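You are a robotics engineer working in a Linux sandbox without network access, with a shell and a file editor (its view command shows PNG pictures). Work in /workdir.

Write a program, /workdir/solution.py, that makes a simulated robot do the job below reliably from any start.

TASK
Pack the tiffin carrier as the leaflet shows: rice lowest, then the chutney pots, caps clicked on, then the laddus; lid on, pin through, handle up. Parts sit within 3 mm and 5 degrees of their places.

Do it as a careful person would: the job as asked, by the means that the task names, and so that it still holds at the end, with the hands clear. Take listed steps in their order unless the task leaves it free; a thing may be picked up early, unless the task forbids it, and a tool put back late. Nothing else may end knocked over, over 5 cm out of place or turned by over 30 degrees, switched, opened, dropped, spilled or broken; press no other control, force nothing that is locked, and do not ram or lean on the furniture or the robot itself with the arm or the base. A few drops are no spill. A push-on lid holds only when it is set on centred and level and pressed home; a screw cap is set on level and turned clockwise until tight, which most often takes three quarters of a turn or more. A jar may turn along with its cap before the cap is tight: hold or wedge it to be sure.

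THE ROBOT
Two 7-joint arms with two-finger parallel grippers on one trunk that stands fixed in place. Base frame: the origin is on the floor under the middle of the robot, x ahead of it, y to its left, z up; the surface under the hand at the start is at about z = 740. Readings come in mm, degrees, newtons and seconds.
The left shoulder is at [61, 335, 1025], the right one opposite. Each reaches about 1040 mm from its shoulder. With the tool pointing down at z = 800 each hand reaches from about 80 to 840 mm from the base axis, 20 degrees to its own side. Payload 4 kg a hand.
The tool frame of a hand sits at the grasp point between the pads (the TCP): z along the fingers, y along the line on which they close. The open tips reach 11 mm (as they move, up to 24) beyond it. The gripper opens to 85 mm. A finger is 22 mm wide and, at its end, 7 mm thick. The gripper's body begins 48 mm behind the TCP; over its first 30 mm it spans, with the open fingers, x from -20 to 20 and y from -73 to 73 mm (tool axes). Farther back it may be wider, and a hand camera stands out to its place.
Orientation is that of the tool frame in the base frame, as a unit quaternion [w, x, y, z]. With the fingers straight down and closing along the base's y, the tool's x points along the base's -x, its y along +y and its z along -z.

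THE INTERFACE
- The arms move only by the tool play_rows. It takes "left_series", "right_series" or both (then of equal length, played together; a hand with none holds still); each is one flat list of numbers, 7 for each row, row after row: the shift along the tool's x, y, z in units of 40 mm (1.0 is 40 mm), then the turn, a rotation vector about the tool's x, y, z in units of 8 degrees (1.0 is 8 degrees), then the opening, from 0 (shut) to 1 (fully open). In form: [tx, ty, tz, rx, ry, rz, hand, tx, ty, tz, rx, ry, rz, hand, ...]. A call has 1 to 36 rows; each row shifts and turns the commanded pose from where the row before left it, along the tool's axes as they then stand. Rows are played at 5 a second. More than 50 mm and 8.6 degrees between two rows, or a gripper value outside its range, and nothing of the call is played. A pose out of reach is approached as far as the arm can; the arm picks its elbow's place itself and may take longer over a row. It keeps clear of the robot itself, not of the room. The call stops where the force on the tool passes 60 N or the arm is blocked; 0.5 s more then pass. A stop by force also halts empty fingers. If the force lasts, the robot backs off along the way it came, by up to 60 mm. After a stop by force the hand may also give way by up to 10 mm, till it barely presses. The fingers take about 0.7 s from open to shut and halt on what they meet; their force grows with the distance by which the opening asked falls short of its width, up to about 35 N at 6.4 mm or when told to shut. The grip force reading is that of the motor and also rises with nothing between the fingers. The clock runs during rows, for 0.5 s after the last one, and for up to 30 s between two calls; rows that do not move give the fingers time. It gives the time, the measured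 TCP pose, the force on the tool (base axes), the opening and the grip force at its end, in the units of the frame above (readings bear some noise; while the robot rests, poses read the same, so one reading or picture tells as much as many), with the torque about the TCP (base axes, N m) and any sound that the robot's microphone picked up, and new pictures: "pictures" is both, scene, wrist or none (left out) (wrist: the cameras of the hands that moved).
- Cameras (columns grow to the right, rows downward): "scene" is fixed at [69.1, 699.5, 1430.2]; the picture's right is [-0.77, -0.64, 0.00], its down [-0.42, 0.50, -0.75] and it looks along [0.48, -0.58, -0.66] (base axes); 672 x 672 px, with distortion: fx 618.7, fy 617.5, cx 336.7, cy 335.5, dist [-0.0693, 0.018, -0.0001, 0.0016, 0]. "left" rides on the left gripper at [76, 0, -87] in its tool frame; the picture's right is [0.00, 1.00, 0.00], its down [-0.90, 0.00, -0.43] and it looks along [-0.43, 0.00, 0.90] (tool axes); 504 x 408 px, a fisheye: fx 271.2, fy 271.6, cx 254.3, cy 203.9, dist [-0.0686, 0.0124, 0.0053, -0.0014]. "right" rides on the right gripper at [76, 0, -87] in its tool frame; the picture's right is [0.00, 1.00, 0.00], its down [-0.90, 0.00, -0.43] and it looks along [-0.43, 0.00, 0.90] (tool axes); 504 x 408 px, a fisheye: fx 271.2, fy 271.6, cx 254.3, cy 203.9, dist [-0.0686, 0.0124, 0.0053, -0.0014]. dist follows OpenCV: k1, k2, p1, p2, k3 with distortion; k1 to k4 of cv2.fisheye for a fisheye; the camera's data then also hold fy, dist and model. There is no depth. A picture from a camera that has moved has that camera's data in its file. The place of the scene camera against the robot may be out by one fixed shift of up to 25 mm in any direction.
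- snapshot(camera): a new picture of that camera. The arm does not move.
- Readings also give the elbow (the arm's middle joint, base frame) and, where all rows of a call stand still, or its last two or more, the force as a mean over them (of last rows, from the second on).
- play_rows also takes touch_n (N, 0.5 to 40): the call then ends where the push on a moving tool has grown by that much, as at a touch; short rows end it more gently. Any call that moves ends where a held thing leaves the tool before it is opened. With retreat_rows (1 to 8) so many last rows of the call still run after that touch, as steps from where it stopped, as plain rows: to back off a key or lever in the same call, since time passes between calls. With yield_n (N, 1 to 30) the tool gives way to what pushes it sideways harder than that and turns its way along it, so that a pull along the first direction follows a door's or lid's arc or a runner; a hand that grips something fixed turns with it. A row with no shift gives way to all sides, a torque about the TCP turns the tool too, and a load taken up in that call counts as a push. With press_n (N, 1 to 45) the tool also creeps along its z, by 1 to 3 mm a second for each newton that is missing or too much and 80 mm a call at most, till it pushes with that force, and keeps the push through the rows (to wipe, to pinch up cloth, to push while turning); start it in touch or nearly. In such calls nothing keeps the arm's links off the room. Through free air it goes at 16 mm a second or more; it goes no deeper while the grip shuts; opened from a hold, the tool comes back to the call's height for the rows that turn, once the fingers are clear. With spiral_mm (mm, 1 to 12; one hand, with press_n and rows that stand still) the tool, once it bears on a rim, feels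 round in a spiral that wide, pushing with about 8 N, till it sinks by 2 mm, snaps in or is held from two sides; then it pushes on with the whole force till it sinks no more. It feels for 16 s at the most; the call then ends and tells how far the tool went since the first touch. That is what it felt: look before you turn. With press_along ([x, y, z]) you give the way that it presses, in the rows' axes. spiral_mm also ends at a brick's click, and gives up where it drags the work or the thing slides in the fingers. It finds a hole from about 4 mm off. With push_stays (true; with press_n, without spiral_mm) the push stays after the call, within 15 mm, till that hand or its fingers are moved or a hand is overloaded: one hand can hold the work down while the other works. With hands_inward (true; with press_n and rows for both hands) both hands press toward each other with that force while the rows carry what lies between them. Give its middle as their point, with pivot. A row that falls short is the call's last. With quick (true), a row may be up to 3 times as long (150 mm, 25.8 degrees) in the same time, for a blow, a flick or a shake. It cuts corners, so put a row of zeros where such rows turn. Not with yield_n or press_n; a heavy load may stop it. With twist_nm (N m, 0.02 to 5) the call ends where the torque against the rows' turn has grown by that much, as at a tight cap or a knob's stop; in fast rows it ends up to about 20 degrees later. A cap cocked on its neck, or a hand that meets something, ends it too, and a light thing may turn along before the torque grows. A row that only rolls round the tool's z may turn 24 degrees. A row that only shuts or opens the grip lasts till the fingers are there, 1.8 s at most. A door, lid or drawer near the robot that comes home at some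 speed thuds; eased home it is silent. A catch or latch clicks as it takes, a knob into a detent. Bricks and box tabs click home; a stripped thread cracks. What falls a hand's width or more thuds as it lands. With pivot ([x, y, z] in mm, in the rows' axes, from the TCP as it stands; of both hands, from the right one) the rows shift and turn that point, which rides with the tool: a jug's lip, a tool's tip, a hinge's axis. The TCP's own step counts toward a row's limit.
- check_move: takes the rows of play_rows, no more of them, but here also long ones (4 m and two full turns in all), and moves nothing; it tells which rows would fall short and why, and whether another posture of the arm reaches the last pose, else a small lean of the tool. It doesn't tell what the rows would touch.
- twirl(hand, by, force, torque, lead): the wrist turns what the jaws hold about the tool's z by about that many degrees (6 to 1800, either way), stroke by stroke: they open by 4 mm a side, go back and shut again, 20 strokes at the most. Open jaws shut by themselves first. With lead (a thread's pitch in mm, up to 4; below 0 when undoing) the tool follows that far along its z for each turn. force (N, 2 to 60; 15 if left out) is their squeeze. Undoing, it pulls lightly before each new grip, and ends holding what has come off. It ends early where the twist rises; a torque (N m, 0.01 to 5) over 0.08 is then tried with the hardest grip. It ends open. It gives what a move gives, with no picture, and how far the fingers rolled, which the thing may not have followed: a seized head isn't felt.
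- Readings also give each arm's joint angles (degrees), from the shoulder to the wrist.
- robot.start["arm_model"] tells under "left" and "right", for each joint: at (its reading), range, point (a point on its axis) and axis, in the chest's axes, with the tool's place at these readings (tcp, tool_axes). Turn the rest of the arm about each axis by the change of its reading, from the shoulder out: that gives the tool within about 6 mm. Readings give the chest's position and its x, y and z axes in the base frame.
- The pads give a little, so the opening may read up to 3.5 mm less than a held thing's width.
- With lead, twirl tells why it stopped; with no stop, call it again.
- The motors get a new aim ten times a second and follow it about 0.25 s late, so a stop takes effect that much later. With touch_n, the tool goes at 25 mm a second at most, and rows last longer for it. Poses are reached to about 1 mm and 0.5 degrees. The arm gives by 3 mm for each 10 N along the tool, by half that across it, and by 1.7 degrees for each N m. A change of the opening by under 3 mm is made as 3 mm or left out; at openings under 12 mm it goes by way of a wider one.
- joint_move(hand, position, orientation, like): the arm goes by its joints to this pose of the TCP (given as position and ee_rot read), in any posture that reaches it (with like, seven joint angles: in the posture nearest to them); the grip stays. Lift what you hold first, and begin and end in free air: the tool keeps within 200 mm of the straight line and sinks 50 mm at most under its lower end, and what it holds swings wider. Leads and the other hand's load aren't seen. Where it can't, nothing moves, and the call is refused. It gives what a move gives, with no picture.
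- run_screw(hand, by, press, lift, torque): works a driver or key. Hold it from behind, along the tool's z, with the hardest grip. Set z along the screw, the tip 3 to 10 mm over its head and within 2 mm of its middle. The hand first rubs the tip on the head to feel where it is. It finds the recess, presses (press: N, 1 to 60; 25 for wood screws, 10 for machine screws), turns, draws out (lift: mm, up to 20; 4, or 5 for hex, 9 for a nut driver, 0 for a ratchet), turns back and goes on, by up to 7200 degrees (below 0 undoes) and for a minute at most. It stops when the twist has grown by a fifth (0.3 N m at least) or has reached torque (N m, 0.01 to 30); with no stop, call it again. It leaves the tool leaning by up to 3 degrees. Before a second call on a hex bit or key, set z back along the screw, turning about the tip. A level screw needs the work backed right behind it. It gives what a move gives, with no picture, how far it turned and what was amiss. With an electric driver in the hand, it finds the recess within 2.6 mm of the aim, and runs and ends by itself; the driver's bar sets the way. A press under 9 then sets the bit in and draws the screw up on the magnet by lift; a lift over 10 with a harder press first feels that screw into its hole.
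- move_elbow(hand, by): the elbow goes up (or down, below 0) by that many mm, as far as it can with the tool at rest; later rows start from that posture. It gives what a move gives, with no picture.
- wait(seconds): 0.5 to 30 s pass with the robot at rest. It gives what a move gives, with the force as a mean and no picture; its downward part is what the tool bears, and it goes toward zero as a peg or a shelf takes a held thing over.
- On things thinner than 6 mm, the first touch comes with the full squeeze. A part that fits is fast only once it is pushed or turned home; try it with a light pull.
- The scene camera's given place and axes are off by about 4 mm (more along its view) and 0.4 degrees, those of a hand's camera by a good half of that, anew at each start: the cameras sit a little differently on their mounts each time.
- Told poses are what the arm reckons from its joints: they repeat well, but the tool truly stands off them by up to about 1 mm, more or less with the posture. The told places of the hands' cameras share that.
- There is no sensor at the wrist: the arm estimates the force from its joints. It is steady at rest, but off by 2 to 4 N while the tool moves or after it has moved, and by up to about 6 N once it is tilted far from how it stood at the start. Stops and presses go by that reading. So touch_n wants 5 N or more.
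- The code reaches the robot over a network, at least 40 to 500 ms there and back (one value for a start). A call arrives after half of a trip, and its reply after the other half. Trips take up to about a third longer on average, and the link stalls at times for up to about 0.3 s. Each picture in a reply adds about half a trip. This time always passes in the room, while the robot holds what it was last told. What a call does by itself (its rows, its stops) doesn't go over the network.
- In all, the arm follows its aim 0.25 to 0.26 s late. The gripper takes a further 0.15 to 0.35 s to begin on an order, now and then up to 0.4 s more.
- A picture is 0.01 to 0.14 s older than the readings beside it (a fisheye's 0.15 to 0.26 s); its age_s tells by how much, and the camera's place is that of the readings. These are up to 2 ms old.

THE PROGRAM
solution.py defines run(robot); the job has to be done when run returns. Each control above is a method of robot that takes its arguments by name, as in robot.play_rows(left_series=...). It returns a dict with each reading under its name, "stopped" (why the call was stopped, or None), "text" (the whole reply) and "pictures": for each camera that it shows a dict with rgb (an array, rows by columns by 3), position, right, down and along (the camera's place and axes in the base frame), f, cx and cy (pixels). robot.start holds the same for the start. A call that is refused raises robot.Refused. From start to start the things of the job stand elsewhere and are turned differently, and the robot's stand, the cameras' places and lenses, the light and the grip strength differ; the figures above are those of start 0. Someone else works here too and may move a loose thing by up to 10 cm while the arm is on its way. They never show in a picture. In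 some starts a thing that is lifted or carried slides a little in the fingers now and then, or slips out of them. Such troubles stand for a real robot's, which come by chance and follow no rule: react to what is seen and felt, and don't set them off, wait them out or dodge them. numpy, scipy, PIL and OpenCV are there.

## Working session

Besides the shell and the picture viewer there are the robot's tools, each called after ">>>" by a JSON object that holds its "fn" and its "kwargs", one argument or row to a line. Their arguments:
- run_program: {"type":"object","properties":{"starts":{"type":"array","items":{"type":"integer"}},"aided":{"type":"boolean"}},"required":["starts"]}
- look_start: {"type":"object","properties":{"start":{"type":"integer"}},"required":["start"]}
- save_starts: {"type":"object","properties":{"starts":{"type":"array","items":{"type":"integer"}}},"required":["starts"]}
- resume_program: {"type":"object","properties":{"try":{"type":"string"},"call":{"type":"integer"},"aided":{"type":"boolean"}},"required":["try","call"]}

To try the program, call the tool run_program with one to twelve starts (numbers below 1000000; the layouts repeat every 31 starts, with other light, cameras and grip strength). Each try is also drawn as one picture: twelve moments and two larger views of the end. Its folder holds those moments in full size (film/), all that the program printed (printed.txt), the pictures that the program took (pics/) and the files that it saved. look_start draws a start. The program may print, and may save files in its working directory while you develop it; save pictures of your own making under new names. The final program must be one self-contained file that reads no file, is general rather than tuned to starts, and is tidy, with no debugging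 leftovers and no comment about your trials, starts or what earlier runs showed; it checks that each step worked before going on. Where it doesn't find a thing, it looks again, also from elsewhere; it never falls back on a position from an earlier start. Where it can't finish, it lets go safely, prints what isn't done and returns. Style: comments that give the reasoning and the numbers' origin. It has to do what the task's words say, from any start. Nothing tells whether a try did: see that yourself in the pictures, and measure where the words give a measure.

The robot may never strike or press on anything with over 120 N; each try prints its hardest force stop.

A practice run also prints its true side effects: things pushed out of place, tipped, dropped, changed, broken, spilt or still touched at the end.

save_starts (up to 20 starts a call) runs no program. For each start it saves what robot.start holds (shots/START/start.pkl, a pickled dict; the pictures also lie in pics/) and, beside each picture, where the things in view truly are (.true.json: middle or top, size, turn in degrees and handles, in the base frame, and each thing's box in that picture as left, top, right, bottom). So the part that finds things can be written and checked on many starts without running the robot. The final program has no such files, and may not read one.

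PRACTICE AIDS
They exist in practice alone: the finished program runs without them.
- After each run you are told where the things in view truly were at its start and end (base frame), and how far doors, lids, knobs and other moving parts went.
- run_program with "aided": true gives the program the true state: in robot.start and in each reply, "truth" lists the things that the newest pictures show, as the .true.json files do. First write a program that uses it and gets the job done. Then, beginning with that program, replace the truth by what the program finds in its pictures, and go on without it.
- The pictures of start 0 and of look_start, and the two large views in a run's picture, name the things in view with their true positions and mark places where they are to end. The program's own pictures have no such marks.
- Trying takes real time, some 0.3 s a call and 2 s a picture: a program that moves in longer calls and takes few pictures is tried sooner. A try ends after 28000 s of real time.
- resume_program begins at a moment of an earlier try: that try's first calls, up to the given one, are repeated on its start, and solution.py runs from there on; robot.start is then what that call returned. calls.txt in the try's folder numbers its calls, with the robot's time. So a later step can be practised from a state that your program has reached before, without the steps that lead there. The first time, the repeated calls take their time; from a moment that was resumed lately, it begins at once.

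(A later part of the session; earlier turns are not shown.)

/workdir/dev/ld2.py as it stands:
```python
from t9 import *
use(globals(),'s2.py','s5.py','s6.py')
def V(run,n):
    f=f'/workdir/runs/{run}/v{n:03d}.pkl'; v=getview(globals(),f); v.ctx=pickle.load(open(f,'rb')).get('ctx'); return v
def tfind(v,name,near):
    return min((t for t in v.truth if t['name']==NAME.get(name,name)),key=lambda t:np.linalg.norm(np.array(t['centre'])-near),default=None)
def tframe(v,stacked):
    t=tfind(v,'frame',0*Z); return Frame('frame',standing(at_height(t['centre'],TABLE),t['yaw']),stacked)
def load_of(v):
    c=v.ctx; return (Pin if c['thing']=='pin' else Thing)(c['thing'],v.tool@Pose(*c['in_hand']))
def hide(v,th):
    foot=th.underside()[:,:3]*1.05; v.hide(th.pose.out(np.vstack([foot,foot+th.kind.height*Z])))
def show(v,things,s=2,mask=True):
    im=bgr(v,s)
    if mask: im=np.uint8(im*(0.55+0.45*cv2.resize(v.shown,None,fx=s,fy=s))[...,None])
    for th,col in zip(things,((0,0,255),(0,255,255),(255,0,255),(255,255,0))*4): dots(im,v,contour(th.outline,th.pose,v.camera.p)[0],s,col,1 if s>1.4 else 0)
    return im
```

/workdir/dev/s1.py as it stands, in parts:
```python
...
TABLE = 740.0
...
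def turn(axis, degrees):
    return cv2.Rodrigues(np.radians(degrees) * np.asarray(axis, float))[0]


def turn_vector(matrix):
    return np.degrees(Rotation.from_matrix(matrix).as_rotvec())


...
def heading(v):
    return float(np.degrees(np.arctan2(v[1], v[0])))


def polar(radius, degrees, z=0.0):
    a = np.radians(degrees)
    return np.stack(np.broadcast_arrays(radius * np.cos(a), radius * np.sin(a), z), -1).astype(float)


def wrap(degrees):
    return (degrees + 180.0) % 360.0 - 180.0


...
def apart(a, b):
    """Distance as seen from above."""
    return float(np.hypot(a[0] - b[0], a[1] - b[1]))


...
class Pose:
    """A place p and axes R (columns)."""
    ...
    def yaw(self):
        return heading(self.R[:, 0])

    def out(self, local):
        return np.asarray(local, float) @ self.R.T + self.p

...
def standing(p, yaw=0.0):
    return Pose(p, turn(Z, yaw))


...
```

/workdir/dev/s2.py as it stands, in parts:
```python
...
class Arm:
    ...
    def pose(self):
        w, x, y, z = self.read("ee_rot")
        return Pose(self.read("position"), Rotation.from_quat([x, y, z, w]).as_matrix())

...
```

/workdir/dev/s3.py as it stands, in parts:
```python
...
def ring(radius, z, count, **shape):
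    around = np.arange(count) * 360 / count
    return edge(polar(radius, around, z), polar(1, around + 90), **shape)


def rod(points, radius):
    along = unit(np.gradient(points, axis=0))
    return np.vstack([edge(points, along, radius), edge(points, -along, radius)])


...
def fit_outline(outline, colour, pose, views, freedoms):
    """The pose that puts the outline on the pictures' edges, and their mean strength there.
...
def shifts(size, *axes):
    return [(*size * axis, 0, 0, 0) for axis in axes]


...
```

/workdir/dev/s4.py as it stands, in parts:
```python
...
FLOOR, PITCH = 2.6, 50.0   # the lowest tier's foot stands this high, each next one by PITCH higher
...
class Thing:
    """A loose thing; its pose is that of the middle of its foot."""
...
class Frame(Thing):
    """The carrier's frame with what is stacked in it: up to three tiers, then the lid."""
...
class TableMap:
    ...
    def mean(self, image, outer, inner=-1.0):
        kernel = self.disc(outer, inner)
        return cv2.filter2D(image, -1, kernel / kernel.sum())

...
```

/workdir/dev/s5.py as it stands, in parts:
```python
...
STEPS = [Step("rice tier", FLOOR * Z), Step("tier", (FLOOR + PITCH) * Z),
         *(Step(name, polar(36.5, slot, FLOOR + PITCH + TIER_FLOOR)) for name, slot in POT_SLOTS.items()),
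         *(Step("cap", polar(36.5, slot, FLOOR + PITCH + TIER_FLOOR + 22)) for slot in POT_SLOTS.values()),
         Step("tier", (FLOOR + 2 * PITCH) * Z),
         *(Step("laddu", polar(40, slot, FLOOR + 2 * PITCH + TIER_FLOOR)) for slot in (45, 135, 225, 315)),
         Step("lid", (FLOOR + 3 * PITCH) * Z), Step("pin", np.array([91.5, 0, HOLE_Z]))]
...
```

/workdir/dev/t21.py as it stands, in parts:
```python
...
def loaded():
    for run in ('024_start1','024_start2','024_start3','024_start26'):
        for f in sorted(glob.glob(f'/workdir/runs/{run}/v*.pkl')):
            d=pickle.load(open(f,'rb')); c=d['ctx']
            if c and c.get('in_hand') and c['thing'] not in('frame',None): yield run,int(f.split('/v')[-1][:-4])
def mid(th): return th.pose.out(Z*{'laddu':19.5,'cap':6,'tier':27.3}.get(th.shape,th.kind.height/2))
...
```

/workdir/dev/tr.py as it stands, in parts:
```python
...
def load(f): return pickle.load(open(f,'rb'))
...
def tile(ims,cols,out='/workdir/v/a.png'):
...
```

View /workdir/v/a.png

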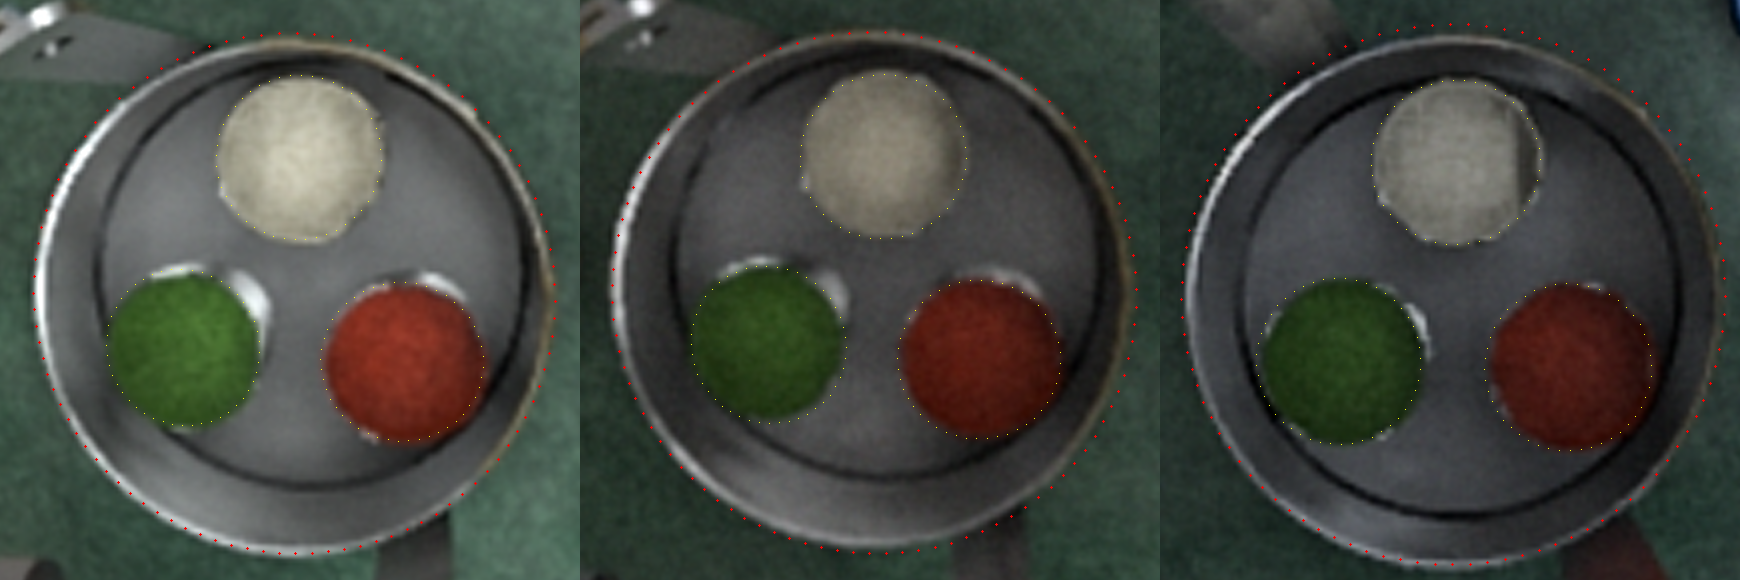

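```bash
cd /workdir/dev; cat > t25.py <<'E'
from t21 import *
import re
POT={5:('green pot',90),6:('red pot',210),7:('white pot',330)}
for run,n in loaded():
    v=V(run,n); c=v.ctx
    if c['thing']!='cap' or 'pack' not in c['who']: continue
    th=load_of(v); nm,slot=POT[c['done']]; F=Pose(*c['frame'][:2])
    if 'sight_frame' in c['who']: tp=tfind(v,nm,F.out(polar(36.5,slot,74))); continue
    t=tfind(v,'cap',mid(th)); d=(np.array(t['centre'])-tp['centre'])@F.R@turn(Z,slot)
    nxt=[l.strip() for l in open(f'/workdir/runs/{run}/dev.txt') if n<int(l.split()[0][1:])<n+6][0]
    print(run,n,slot,'radial,tang',d[:2],nxt[:50])
E
python3 t25.py; grep -A1 -E '^#(33[7-9]|34[0-5]) ' ../runs/024_start1/log.txt | grep -v '^--' | sed -E 's/right_ee_rot[^|]*\|//; s/right_joint[^|]*//; s/right_mean[^|]*\|//; s/right_//g; s/stopped in row.*//' | cut -c1-200
```

```text
024_start1 336 90 radial,tang [ 2.  -0.2] #339   set_down [-0.1  0.2  2.9]
024_start1 375 210 radial,tang [4.2 0.6] #378 TROUBLE the cap does not come to rest at its 
024_start1 432 210 radial,tang [1.8 2.4] #436   set_down [-0.1  0.3  2. ]
024_start1 511 330 radial,tang [1.5 1.6] #514 TROUBLE the cap does not come to rest at its 
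024_start1 570 330 radial,tang [1.9 0.7] #574   set_down [ 0.2 -0.3  1.9]
024_start2 371 90 radial,tang [ 2.  -0.9] #374   set_down [-0.4  0.7  1.3]
024_start2 397 210 radial,tang [1.3 0.5] #400   set_down [ 0.6 -0.3  1.4]
024_start2 461 330 radial,tang [3.1 0.7] #464   set_down [0.1 0.7 1.7]
024_start3 329 90 radial,tang [ 1.9 -1.2] #332   set_down [-0.3  0.1  2.3]
024_start3 377 210 radial,tang [-0.3  2.8] #381   set_down [0.2 0.5 1.8]
024_start3 404 330 radial,tang [2.8 1.2] #407   set_down [ 0.5 -0.2  1.9]
024_start26 204 90 radial,tang [ 2.  -0.2] #208   set_down [0.4 0.5 3.4]
024_start26 254 210 radial,tang [ 1.1 -2. ] #257 TROUBLE the cap does not come to rest at its 
024_start26 315 210 radial,tang [ 0.8 -0.6] #318   set_down [0.2 0.3 2.1]
024_start26 353 330 radial,tang [0.9 0.4] #356   set_down [0.4 0.3 3. ]
#337 play_rows {'series': 3}
clock: 825.4 | position: [635.2, -5.9, 853.2] |  force: [1.8, 1.6, -0.9] | torque: [-0.06, 0.52, 0.13] | grip_width: 53.2 | finger_force: 33.0 | 
#338 play_rows {'series': 11, 'touch_n': 6}
clock: 827.2 | position: [635.7, -4.8, 849.8] |  force: [1.5, 1.1, 1.0] | torque: [-0.04, 0.47, 0.08] | grip_width: 53.2 | finger_force: 33.4 | | 
#339 play_rows {'series': 9, 'touch_n': 6}
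clock: 828.9 | position: [634.8, -5.1, 848.1] |  force: [2.4, 0.9, 2.5] | torque: [-0.06, 0.54, 0.08] | grip_width: 53.2 | finger_force: 33.3 | | 
#340 play_rows {'series': 8, 'press_n': 12, 'press_along': [0.058265179881263694, 0.0001416739732920295, 0.9983011312924969]}
clock: 831.1 | position: [636.3, -4.4, 846.0] |  force: [0.0, 0.5, 11.5] |  torque: [-0.08, 0.43, 0.08] | grip_width: 53.2 | finger_force: 33.3 | 
#341 play_rows {'series': 8, 'press_n': 22, 'press_along': [0.058265179881263694, 0.0001416739732920295, 0.9983011312924969]}
clock: 833.3 | position: [637.8, -3.8, 845.4] |  force: [-1.9, -0.4, 21.7] |  torque: [-0.2, 0.45, 0.06] | grip_width: 53.2 | finger_force: 33.8 | | heard: snap
#342 play_rows {'series': 3}
clock: 834.4 | position: [637.9, -3.8, 845.5] |  force: [1.3, 0.6, 14.6] | torque: [-0.21, 0.39, 0.01] | grip_width: 53.2 | finger_force: 33.8 | 
#343 play_rows {'series': 2}
clock: 835.4 | position: [637.8, -3.8, 845.6] |  force: [2.7, 1.5, 10.7] | torque: [-0.17, 0.36, 0.03] | grip_width: 53.2 | finger_force: 33.6 | 
#344 play_rows {'series': 2}
clock: 836.4 | position: [637.5, -3.9, 845.7] |  force: [3.6, 1.9, 8.1] | torque: [-0.15, 0.32, 0.04] | grip_width: 53.2 | finger_force: 33.3 | 
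#345 play_rows {'series': 3}
clock: 838.3 | position: [637.3, -4.0, 845.8] |  force: [2.1, 1.4, -0.7] |  torque: [-0.11, 0.47, 0.01] | grip_width: 58.0 | finger_force: 0.1 | 
```

```bash
cd /workdir/dev; cat > t26.py <<'E'
from t21 import *
def rawfield(v,g,k):
    im=(v.rgb.astype(np.float32)/255)**g; im=cv2.GaussianBlur(im,(0,0),0.6); im/=np.percentile(im[v.shown>0].max(1),70)
    dx,dy=(cv2.Scharr(im,-1,*o,scale=1/32) for o in((1,0),(0,1)))
    f=np.dstack([(dx*dx-dy*dy).sum(2),2*(dx*dy).sum(2)]); size=np.linalg.norm(f,axis=2)**.5+1e-6
    return np.float32(f*(v.shown/size/(size+k))[...,None])
def linchroma(v,colour):
    # share of the colour, linear in the pixel values
    im=cv2.GaussianBlur(v.rgb.astype(np.float32),(0,0),0.6); r,g,b=im.transpose(2,0,1)
    c={'red':r-g,'green':g-b,'blue':b-r,'orange':r-b}[colour]; c=np.clip(c,0,None); c/=np.percentile(c[v.shown>0],99.5)
    dx,dy=(cv2.Scharr(c,-1,*o,scale=1/32) for o in((1,0),(0,1)))
    f=np.dstack([(dx*dx-dy*dy),2*(dx*dy)]); size=np.linalg.norm(f,axis=2)**.5+1e-6
    return np.float32(f*(v.shown/size/(size+0.2))[...,None])
R=collections.defaultdict(list)
for run in ('024_start1','024_start2','024_start3','024_start26'):
  for f in sorted(glob.glob(f'/workdir/runs/{run}/v*.pkl')):
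    d=pickle.load(open(f,'rb')); c=d['ctx']
    if not c or 'inspect' not in c['who'] or c['done']<3: continue
    v=V(run,int(f.split('/v')[-1][:-4])); F=Frame('frame',Pose(*c['frame'][:2]),c['frame'][2])
    if F.stacked==4: continue
    ts=[t for t in v.truth if 'tier' in t['name'] and apart(t['centre'],F.pose.p)<10 and abs(t['centre'][2]-(TABLE+F.top-27))<8]
    if not ts: continue
    base=np.array(ts[0]['centre']); v.edge_maps['g1',0]=rawfield(v,1,.2); v.edge_maps['g2',0]=rawfield(v,2.2,.3)
    rim=fit_outline(F.rim,None,F.pose,[v],shifts(4,X,Y))[0].p
    for k,st in enumerate(STEPS[:c['done']]):
        sh=st.name.split()[-1]
        if sh=='tier' or (sh=='pot' and c['done']>k+3) or (k<8 and c['done']>8): continue
        th=Thing(st.name,F.pose@standing(st.place)); t=tfind(v,st.name,mid(th))
        if t is None or apart(t['centre'],th.pose.p)>8: continue
        A=(F.pose.R@turn(Z,heading(st.place))).T[:2]; p0=fit_outline(th.outline,th.kind.border,th.pose,[v],shifts(6,X,Y))[0]
        if th.kind.border: v.edge_maps['lin'+th.kind.border,0]=linchroma(v,th.kind.border)
        for b in (th.kind.border,None,'g1','g2')+(('lin'+th.kind.border,) if th.kind.border else ()):
          for dr in (0,-.7):
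            o=th.outline.copy()
            if sh=='laddu': o[:,6]+=dr
            else: o[:,:2]*=1+dr/np.linalg.norm(o[0,:2])
            p,s=fit_outline(o,b,p0,[v],shifts(2,X,Y)); R[st.name,str(b),dr].append((*A@(p.p-rim-(t['centre']-base)),s))
for k in sorted(R):
    a=np.array(R[k]); print(k,len(a),'mean',a.mean(0)[:2],'sd',a.std(0)[:2],f's {a[:,2].mean():.2f}')
E
python3 t26.py
```

```text
('cap', 'None', -0.7) 43 mean [-0.1 -0.1] sd [0.5 0.4] s 0.51
('cap', 'None', 0) 43 mean [-0.1 -0.1] sd [0.5 0.4] s 0.46
('cap', 'blue', -0.7) 43 mean [ 0.2 -0.1] sd [0.5 0.4] s 0.60
('cap', 'blue', 0) 43 mean [ 0.3 -0.1] sd [0.4 0.4] s 0.64
('cap', 'g1', -0.7) 43 mean [-0.3 -0. ] sd [0.5 0.5] s 0.53
('cap', 'g1', 0) 43 mean [-0.3 -0. ] sd [0.5 0.5] s 0.45
('cap', 'g2', -0.7) 43 mean [-0.3 -0. ] sd [0.5 0.5] s 0.61
('cap', 'g2', 0) 43 mean [-0.3 -0. ] sd [0.5 0.6] s 0.50
('cap', 'linblue', -0.7) 43 mean [-0. -0.] sd [0.4 0.4] s 0.48
('cap', 'linblue', 0) 43 mean [-0. -0.] sd [0.4 0.4] s 0.43
('green pot', 'None', -0.7) 20 mean [0.9 0.1] sd [0.5 0.4] s 0.54
('green pot', 'None', 0) 20 mean [1.2 0. ] sd [0.5 0.5] s 0.51
('green pot', 'g1', -0.7) 20 mean [0.5 0.1] sd [0.5 0.4] s 0.46
('green pot', 'g1', 0) 20 mean [1.  0.1] sd [0.6 0.5] s 0.44
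('green pot', 'g2', -0.7) 20 mean [0.5 0.2] sd [0.5 0.4] s 0.41
('green pot', 'g2', 0) 20 mean [0.9 0.1] sd [0.8 0.5] s 0.40
('green pot', 'green', -0.7) 20 mean [ 1.1 -0.1] sd [0.5 0.4] s 0.68
('green pot', 'green', 0) 20 mean [ 1.2 -0.1] sd [0.6 0.4] s 0.63
('green pot', 'lingreen', -0.7) 20 mean [ 0.8 -0. ] sd [0.5 0.4] s 0.42
('green pot', 'lingreen', 0) 20 mean [ 0.8 -0. ] sd [0.5 0.4] s 0.42
('laddu', 'None', -0.7) 20 mean [-0.9  0.4] sd [0.6 0.6] s 0.59
('laddu', 'None', 0) 20 mean [-1.   0.3] sd [0.5 0.5] s 0.54
('laddu', 'g1', -0.7) 20 mean [-0.8  0.3] sd [0.5 0.6] s 0.51
('laddu', 'g1', 0) 20 mean [-1.1  0.3] sd [0.5 0.4] s 0.49
('laddu', 'g2', -0.7) 20 mean [-0.7  0.2] sd [0.5 0.6] s 0.51
('laddu', 'g2', 0) 20 mean [-0.9  0.1] sd [0.6 0.5] s 0.49
('laddu', 'linorange', -0.7) 20 mean [-0.9  0.4] sd [0.5 0.5] s 0.43
('laddu', 'linorange', 0) 20 mean [-0.8  0.4] sd [0.4 0.5] s 0.39
('laddu', 'orange', -0.7) 20 mean [-1.   0.4] sd [0.6 0.6] s 0.67
('laddu', 'orange', 0) 20 mean [-0.8  0.4] sd [0.6 0.5] s 0.64
('red pot', 'None', -0.7) 23 mean [0.6 0. ] sd [0.5 0.4] s 0.56
('red pot', 'None', 0) 23 mean [ 0.7 -0.1] sd [0.7 0.5] s 0.57
('red pot', 'g1', -0.7) 23 mean [0.4 0.2] sd [0.5 0.4] s 0.46
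('red pot', 'g1', 0) 23 mean [ 0.4 -0. ] sd [0.6 0.4] s 0.47
('red pot', 'g2', -0.7) 23 mean [0.2 0.3] sd [0.6 0.3] s 0.40
('red pot', 'g2', 0) 23 mean [ 0.2 -0. ] sd [0.6 0.4] s 0.42
('red pot', 'linred', -0.7) 23 mean [ 0.5 -0. ] sd [0.4 0.4] s 0.47
('red pot', 'linred', 0) 23 mean [ 0.4 -0.1] sd [0.4 0.4] s 0.49
('red pot', 'red', -0.7) 23 mean [-0.  -0.4] sd [1.2 0.6] s 0.39
('red pot', 'red', 0) 23 mean [ 0.7 -0.3] sd [0.6 0.5] s 0.51
('white pot', 'None', -0.7) 48 mean [0.8 0.5] sd [0.6 0.7] s 0.40
('white pot', 'None', 0) 48 mean [0.7 0.3] sd [0.4 0.6] s 0.47
('white pot', 'g1', -0.7) 24 mean [0.6 0.3] sd [0.5 0.7] s 0.52
('white pot', 'g1', 0) 24 mean [0.5 0.2] sd [0.5 0.6] s 0.57
('white pot', 'g2', -0.7) 24 mean [0.5 0.2] sd [0.5 0.8] s 0.60
('white pot', 'g2', 0) 24 mean [0.4 0.1] sd [0.5 0.6] s 0.64
```

```bash
cd /workdir/dev; ls ../runs/018_start1/*.pkl | xargs -n1 basename | tr '\n' ' '; cat e12.py | head -70
```

```text
v004.pkl v006.pkl v008.pkl v010.pkl v013.pkl v016.pkl v019.pkl v022.pkl v025.pkl v028.pkl v030.pkl def run(robot):
    rig=Rig(robot); a=rig.right; l=rig.left; T=tru(rig)
    fr=getframe(rig); fy=heading(fr.R[:,0]); names=('tiffin lid','tiffin frame','locking pin')
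    p=near(rig,'locking pin',[0,0]); print(p); y=p['yaw']
    c=at_height(p['centre'],TABLE)+polar(91.5,y)
    g=held(c+polar(2,y),pointing_down(y+180,30),16.8,6.7)
    print('ease',a.ease(g)); print(a.move(up(a.pose,900),up(g,900),g.moved(Z*50),opening=36,still=2)); a.look()
    s=a.move(g,touch_n=8); st(a,'down',s); a.look(); a.grip(0); st(a,'grip'); a.look()
    pin=a.pose.inverse()@Pose(c+Z*8.3,turn(Z,y)@turn(Y,-1.55))
    def at(x,dy=0,dz=0): return Pose(fr.out([x,dy,188.5+dz]),fr.R)@pin.inverse()
    L=195.5
    print('ease',[a.ease(at(x)) for x in (74.5+L+10,90)])
    print(a.move(up(g,960),at(74.5+L+30),at(74.5+L+8),step=25,still=3)); a.look(); st(a,'before'); tru(rig); print(near(rig,'locking pin',c))
    for x in (74.5+L-8,L,-71.5+L+6,-71.5+L-8,91):
        s=a.move(at(x),step=4,still=2); st(a,f'x{x}',s); a.look(); rep(rig,names,fr)
    a.grip(30); a.look(); a.move(a.pose.moved(-a.pose.R[:,2]*60),step=15,still=2); a.look(); rep(rig,names,fr)
```

```bash
cd /workdir/dev; cat > t27.py <<'E'
from t21 import *
ims=[]
for n in (10,13,16,19):
    v=V('018_start1',n); im=bgr(v,3); ims.append(im[170*3:355*3,190*3:320*3])
v=V('018_start1',10); ims=[cv2.resize(bgr(v,1),None,fx=1.36,fy=1.36)]+ims[:1]+ims[1:]
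tile(ims,3)
E
python3 t27.py
```

```text
(no output)
```

View /workdir/v/a.png

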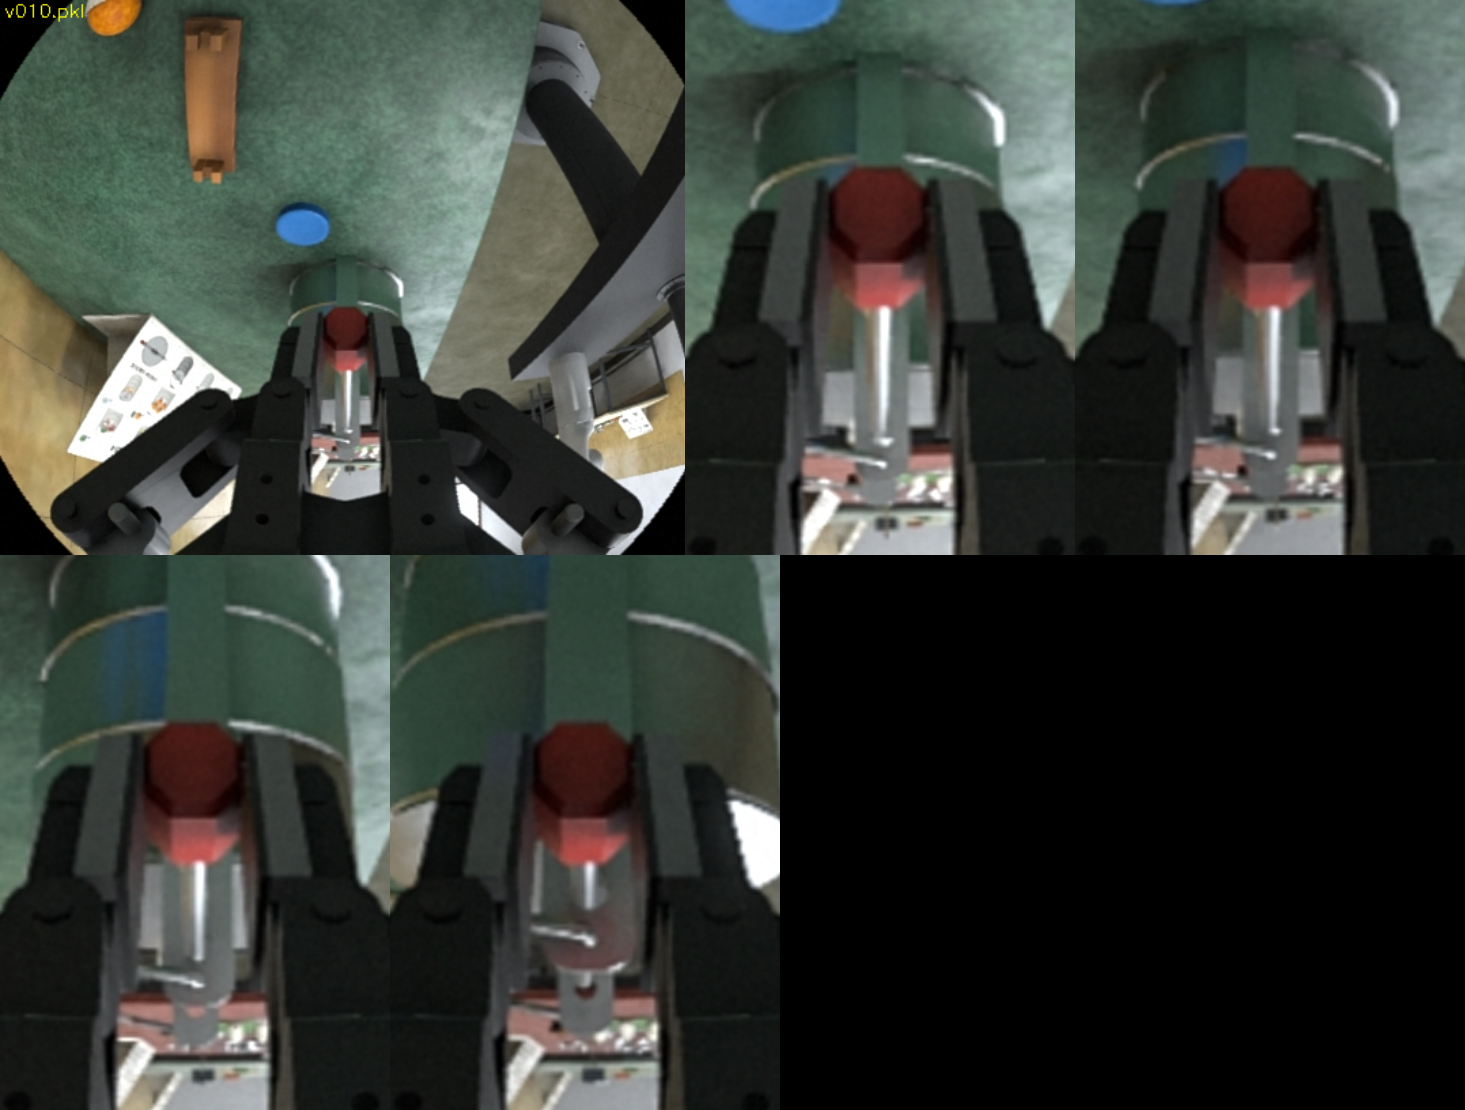

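```bash
cd /workdir/dev
cat > t28.py <<'E'
from t21 import *
F=None
for n in (10,13,16,19,22):
    v=V('018_start1',n)
    if F is None: F=tframe(v,4)
    near=lambda r,z:ring(r,z,72)[np.abs(wrap(np.arange(72)*5))<=75]
    for dz in (0,):
      o=np.vstack([near(71.7,7.5)]+[near(69.5,FLOOR+54+PITCH*k+dz) for k in range(3)])
      y=F.pose.R[:,1]; piv=-71.7*F.pose.R[:,0]; out=[]
      for pre in (0,3):
        R=turn(y,pre); P=Pose(F.pose.p+piv-R@piv,R@F.pose.R)
        p,s=fit_outline(o,None,P,[v],shifts(3,y)+[(*np.cross(np.radians(5)*y,-piv),*5*y)])
        out.append((round(float(turn_vector(p.R@F.pose.R.T)@y),2),round(float((p.p-F.pose.p)@y),1),round(s,2)))
      print(n,out)
E
python3 t28.py; grep -A1 -E '^#(37[678]) ' ../runs/024_start1/log.txt | grep -o 'right_position[^|]*';  grep -A1 -E '^#(43[456]) ' ../runs/024_start1/log.txt | grep -o 'right_position[^|]*'; grep -A1 -E '^#(25[567]) ' ../runs/024_start26/log.txt | grep -o 'right_position[^|]*'
```

```text
10 [(-1.21, 1.2, np.float64(0.26)), (0.64, -0.2, np.float64(0.21))]
13 [(0.82, 0.6, np.float64(0.25)), (0.83, 0.6, np.float64(0.25))]
16 [(0.71, 0.6, np.float64(0.31)), (0.7, 0.6, np.float64(0.31))]
19 [(-0.67, 0.4, np.float64(0.33)), (-0.65, 0.3, np.float64(0.32))]
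22 [(-0.82, 0.0, np.float64(0.33)), (0.38, 0.7, np.float64(0.33))]
right_position: [579.0, 17.4, 853.0] 
right_position: [579.0, 17.2, 852.3] 
right_position: [579.4, 17.4, 851.8] 
right_position: [580.0, 16.0, 852.6] 
right_position: [579.1, 16.5, 847.1] 
right_position: [579.2, 16.6, 847.1] 
right_position: [538.1, -54.5, 853.7] 
right_position: [538.6, -54.5, 852.8] 
right_position: [538.9, -54.8, 852.4] 
```

```bash
cd /workdir/dev; cat > t28.py <<'E'
from t21 import *
vs=[V('018_start1',n) for n in (10,13,16,19,22)]; F=tframe(vs[0],4); a=np.arange(-75,76,5)
for r,z,w in ((68.6,54,1.2),(69,54,1),(69,53,1),(69,55,1),(69,54,1.5),(69,54,.7)):
  out=[]
  for v in vs:
      o=np.vstack([rod(polar(r,a,FLOOR+z+PITCH*k),w) for k in range(3)]+[rod(polar(70.8,a,7),w)])
      y=F.pose.R[:,1]; piv=-71.7*F.pose.R[:,0]
      for pre in (0,3):
        R=turn(y,pre); P=Pose(F.pose.p+piv-R@piv,R@F.pose.R)
        p,s=fit_outline(o,None,P,[v],shifts(3,y)+[(*np.cross(np.radians(5)*y,-piv),*5*y)])
        out.append(f"{turn_vector(p.R@F.pose.R.T)@y:.1f}"+(f"/{(p.p-F.pose.p)@y:.1f}/{s:.2f} |" if pre else ''))
  print(r,z,w,' '.join(out))
E
python3 t28.py
```

```text
68.6 54 1.2 -0.9 -0.9/-0.5/0.22 | 0.1 0.2/1.4/0.19 | 0.2 0.2/1.3/0.29 | 0.2 0.2/1.0/0.30 | 0.0 0.0/1.1/0.31 |
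69 54 1 -1.0 -1.0/2.8/0.25 | -1.0 -0.5/3.3/0.20 | 0.2 0.1/1.5/0.27 | 0.0 0.1/0.9/0.29 | -0.1 -0.1/1.0/0.30 |
69 53 1 -1.2 -1.2/2.6/0.25 | -1.2 -1.2/-2.3/0.21 | -0.2 -0.2/1.5/0.27 | -0.2 -0.2/1.1/0.29 | -0.4 -0.4/1.0/0.30 |
69 55 1 -0.7 -0.7/3.0/0.24 | 1.2 1.2/1.5/0.19 | 0.4 -0.0/-1.2/0.26 | 0.3 0.4/1.2/0.29 | 0.2 0.2/1.0/0.30 |
69 54 1.5 -0.9 -0.2/-0.2/0.21 | -0.1 -0.1/0.3/0.21 | 0.0 0.0/0.5/0.31 | 0.0 0.1/0.8/0.31 | -0.1 -0.1/0.8/0.32 |
69 54 0.7 -1.0 -1.0/2.7/0.26 | -1.0 0.9/0.9/0.21 | -0.7 0.9/1.4/0.27 | -0.6 -0.6/0.0/0.29 | -0.7 0.4/1.5/0.28 |
```

```bash
cd /workdir/runs; grep -A1 -E '^#(9|1[1-9]|2[0-7]) play' 018_start1/log.txt | grep -o -E '^#[0-9]+|right_position[^|]*|right_mean force[^|]*|right_torque[^|]*' | tr '\n' ' ' | sed 's/#/\n#/g; s/right_//g'
```

```text
#9 
#12 
#15 
#18 
#21 
#24 
#27 
```

```bash
cd /workdir/runs; grep -A16 -E '^#(9|12|15|18|21|24|27) play' 018_start1/log.txt | grep -o -E '^#[0-9]+ play|right_position[^|]*|right_mean force[^|]*|right_torque[^|]*' | tr '\n' ' ' | sed 's/#/\n#/g; s/right_//g' | cut -c1-140
```

```text
#9 play position: [557.2, -330.1, 947.9] mean force: [1.23, 0.74, -1.09] torque: [-0.05, 0.42, 0.06] 
#12 play position: [557.5, -314.7, 947.8] mean force: [1.33, 0.83, -1.79] torque: [-0.06, 0.45, 0.02] 
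#15 play position: [561.7, -250.1, 948.5] mean force: [0.53, 0.73, -1.49] torque: [-0.06, 0.31, 0.05] 
#18 play position: [565.5, -183.5, 947.5] mean force: [1.78, -0.05, -0.77] torque: [0.05, 0.51, 0.06] 
#21 play position: [565.5, -168.8, 948.7] mean force: [0.44, 1.13, -1.06] torque: [0.04, 0.41, 0.11] 
#24 play position: [566.9, -145.0, 947.8] mean force: [1.01, 0.08, -2.03] torque: [0.15, 0.45, 0.04] 
#27 play position: [566.9, -145.1, 947.8] mean force: [0.97, 0.0, -1.81] torque: [0.16, 0.44, 0.03] 
```

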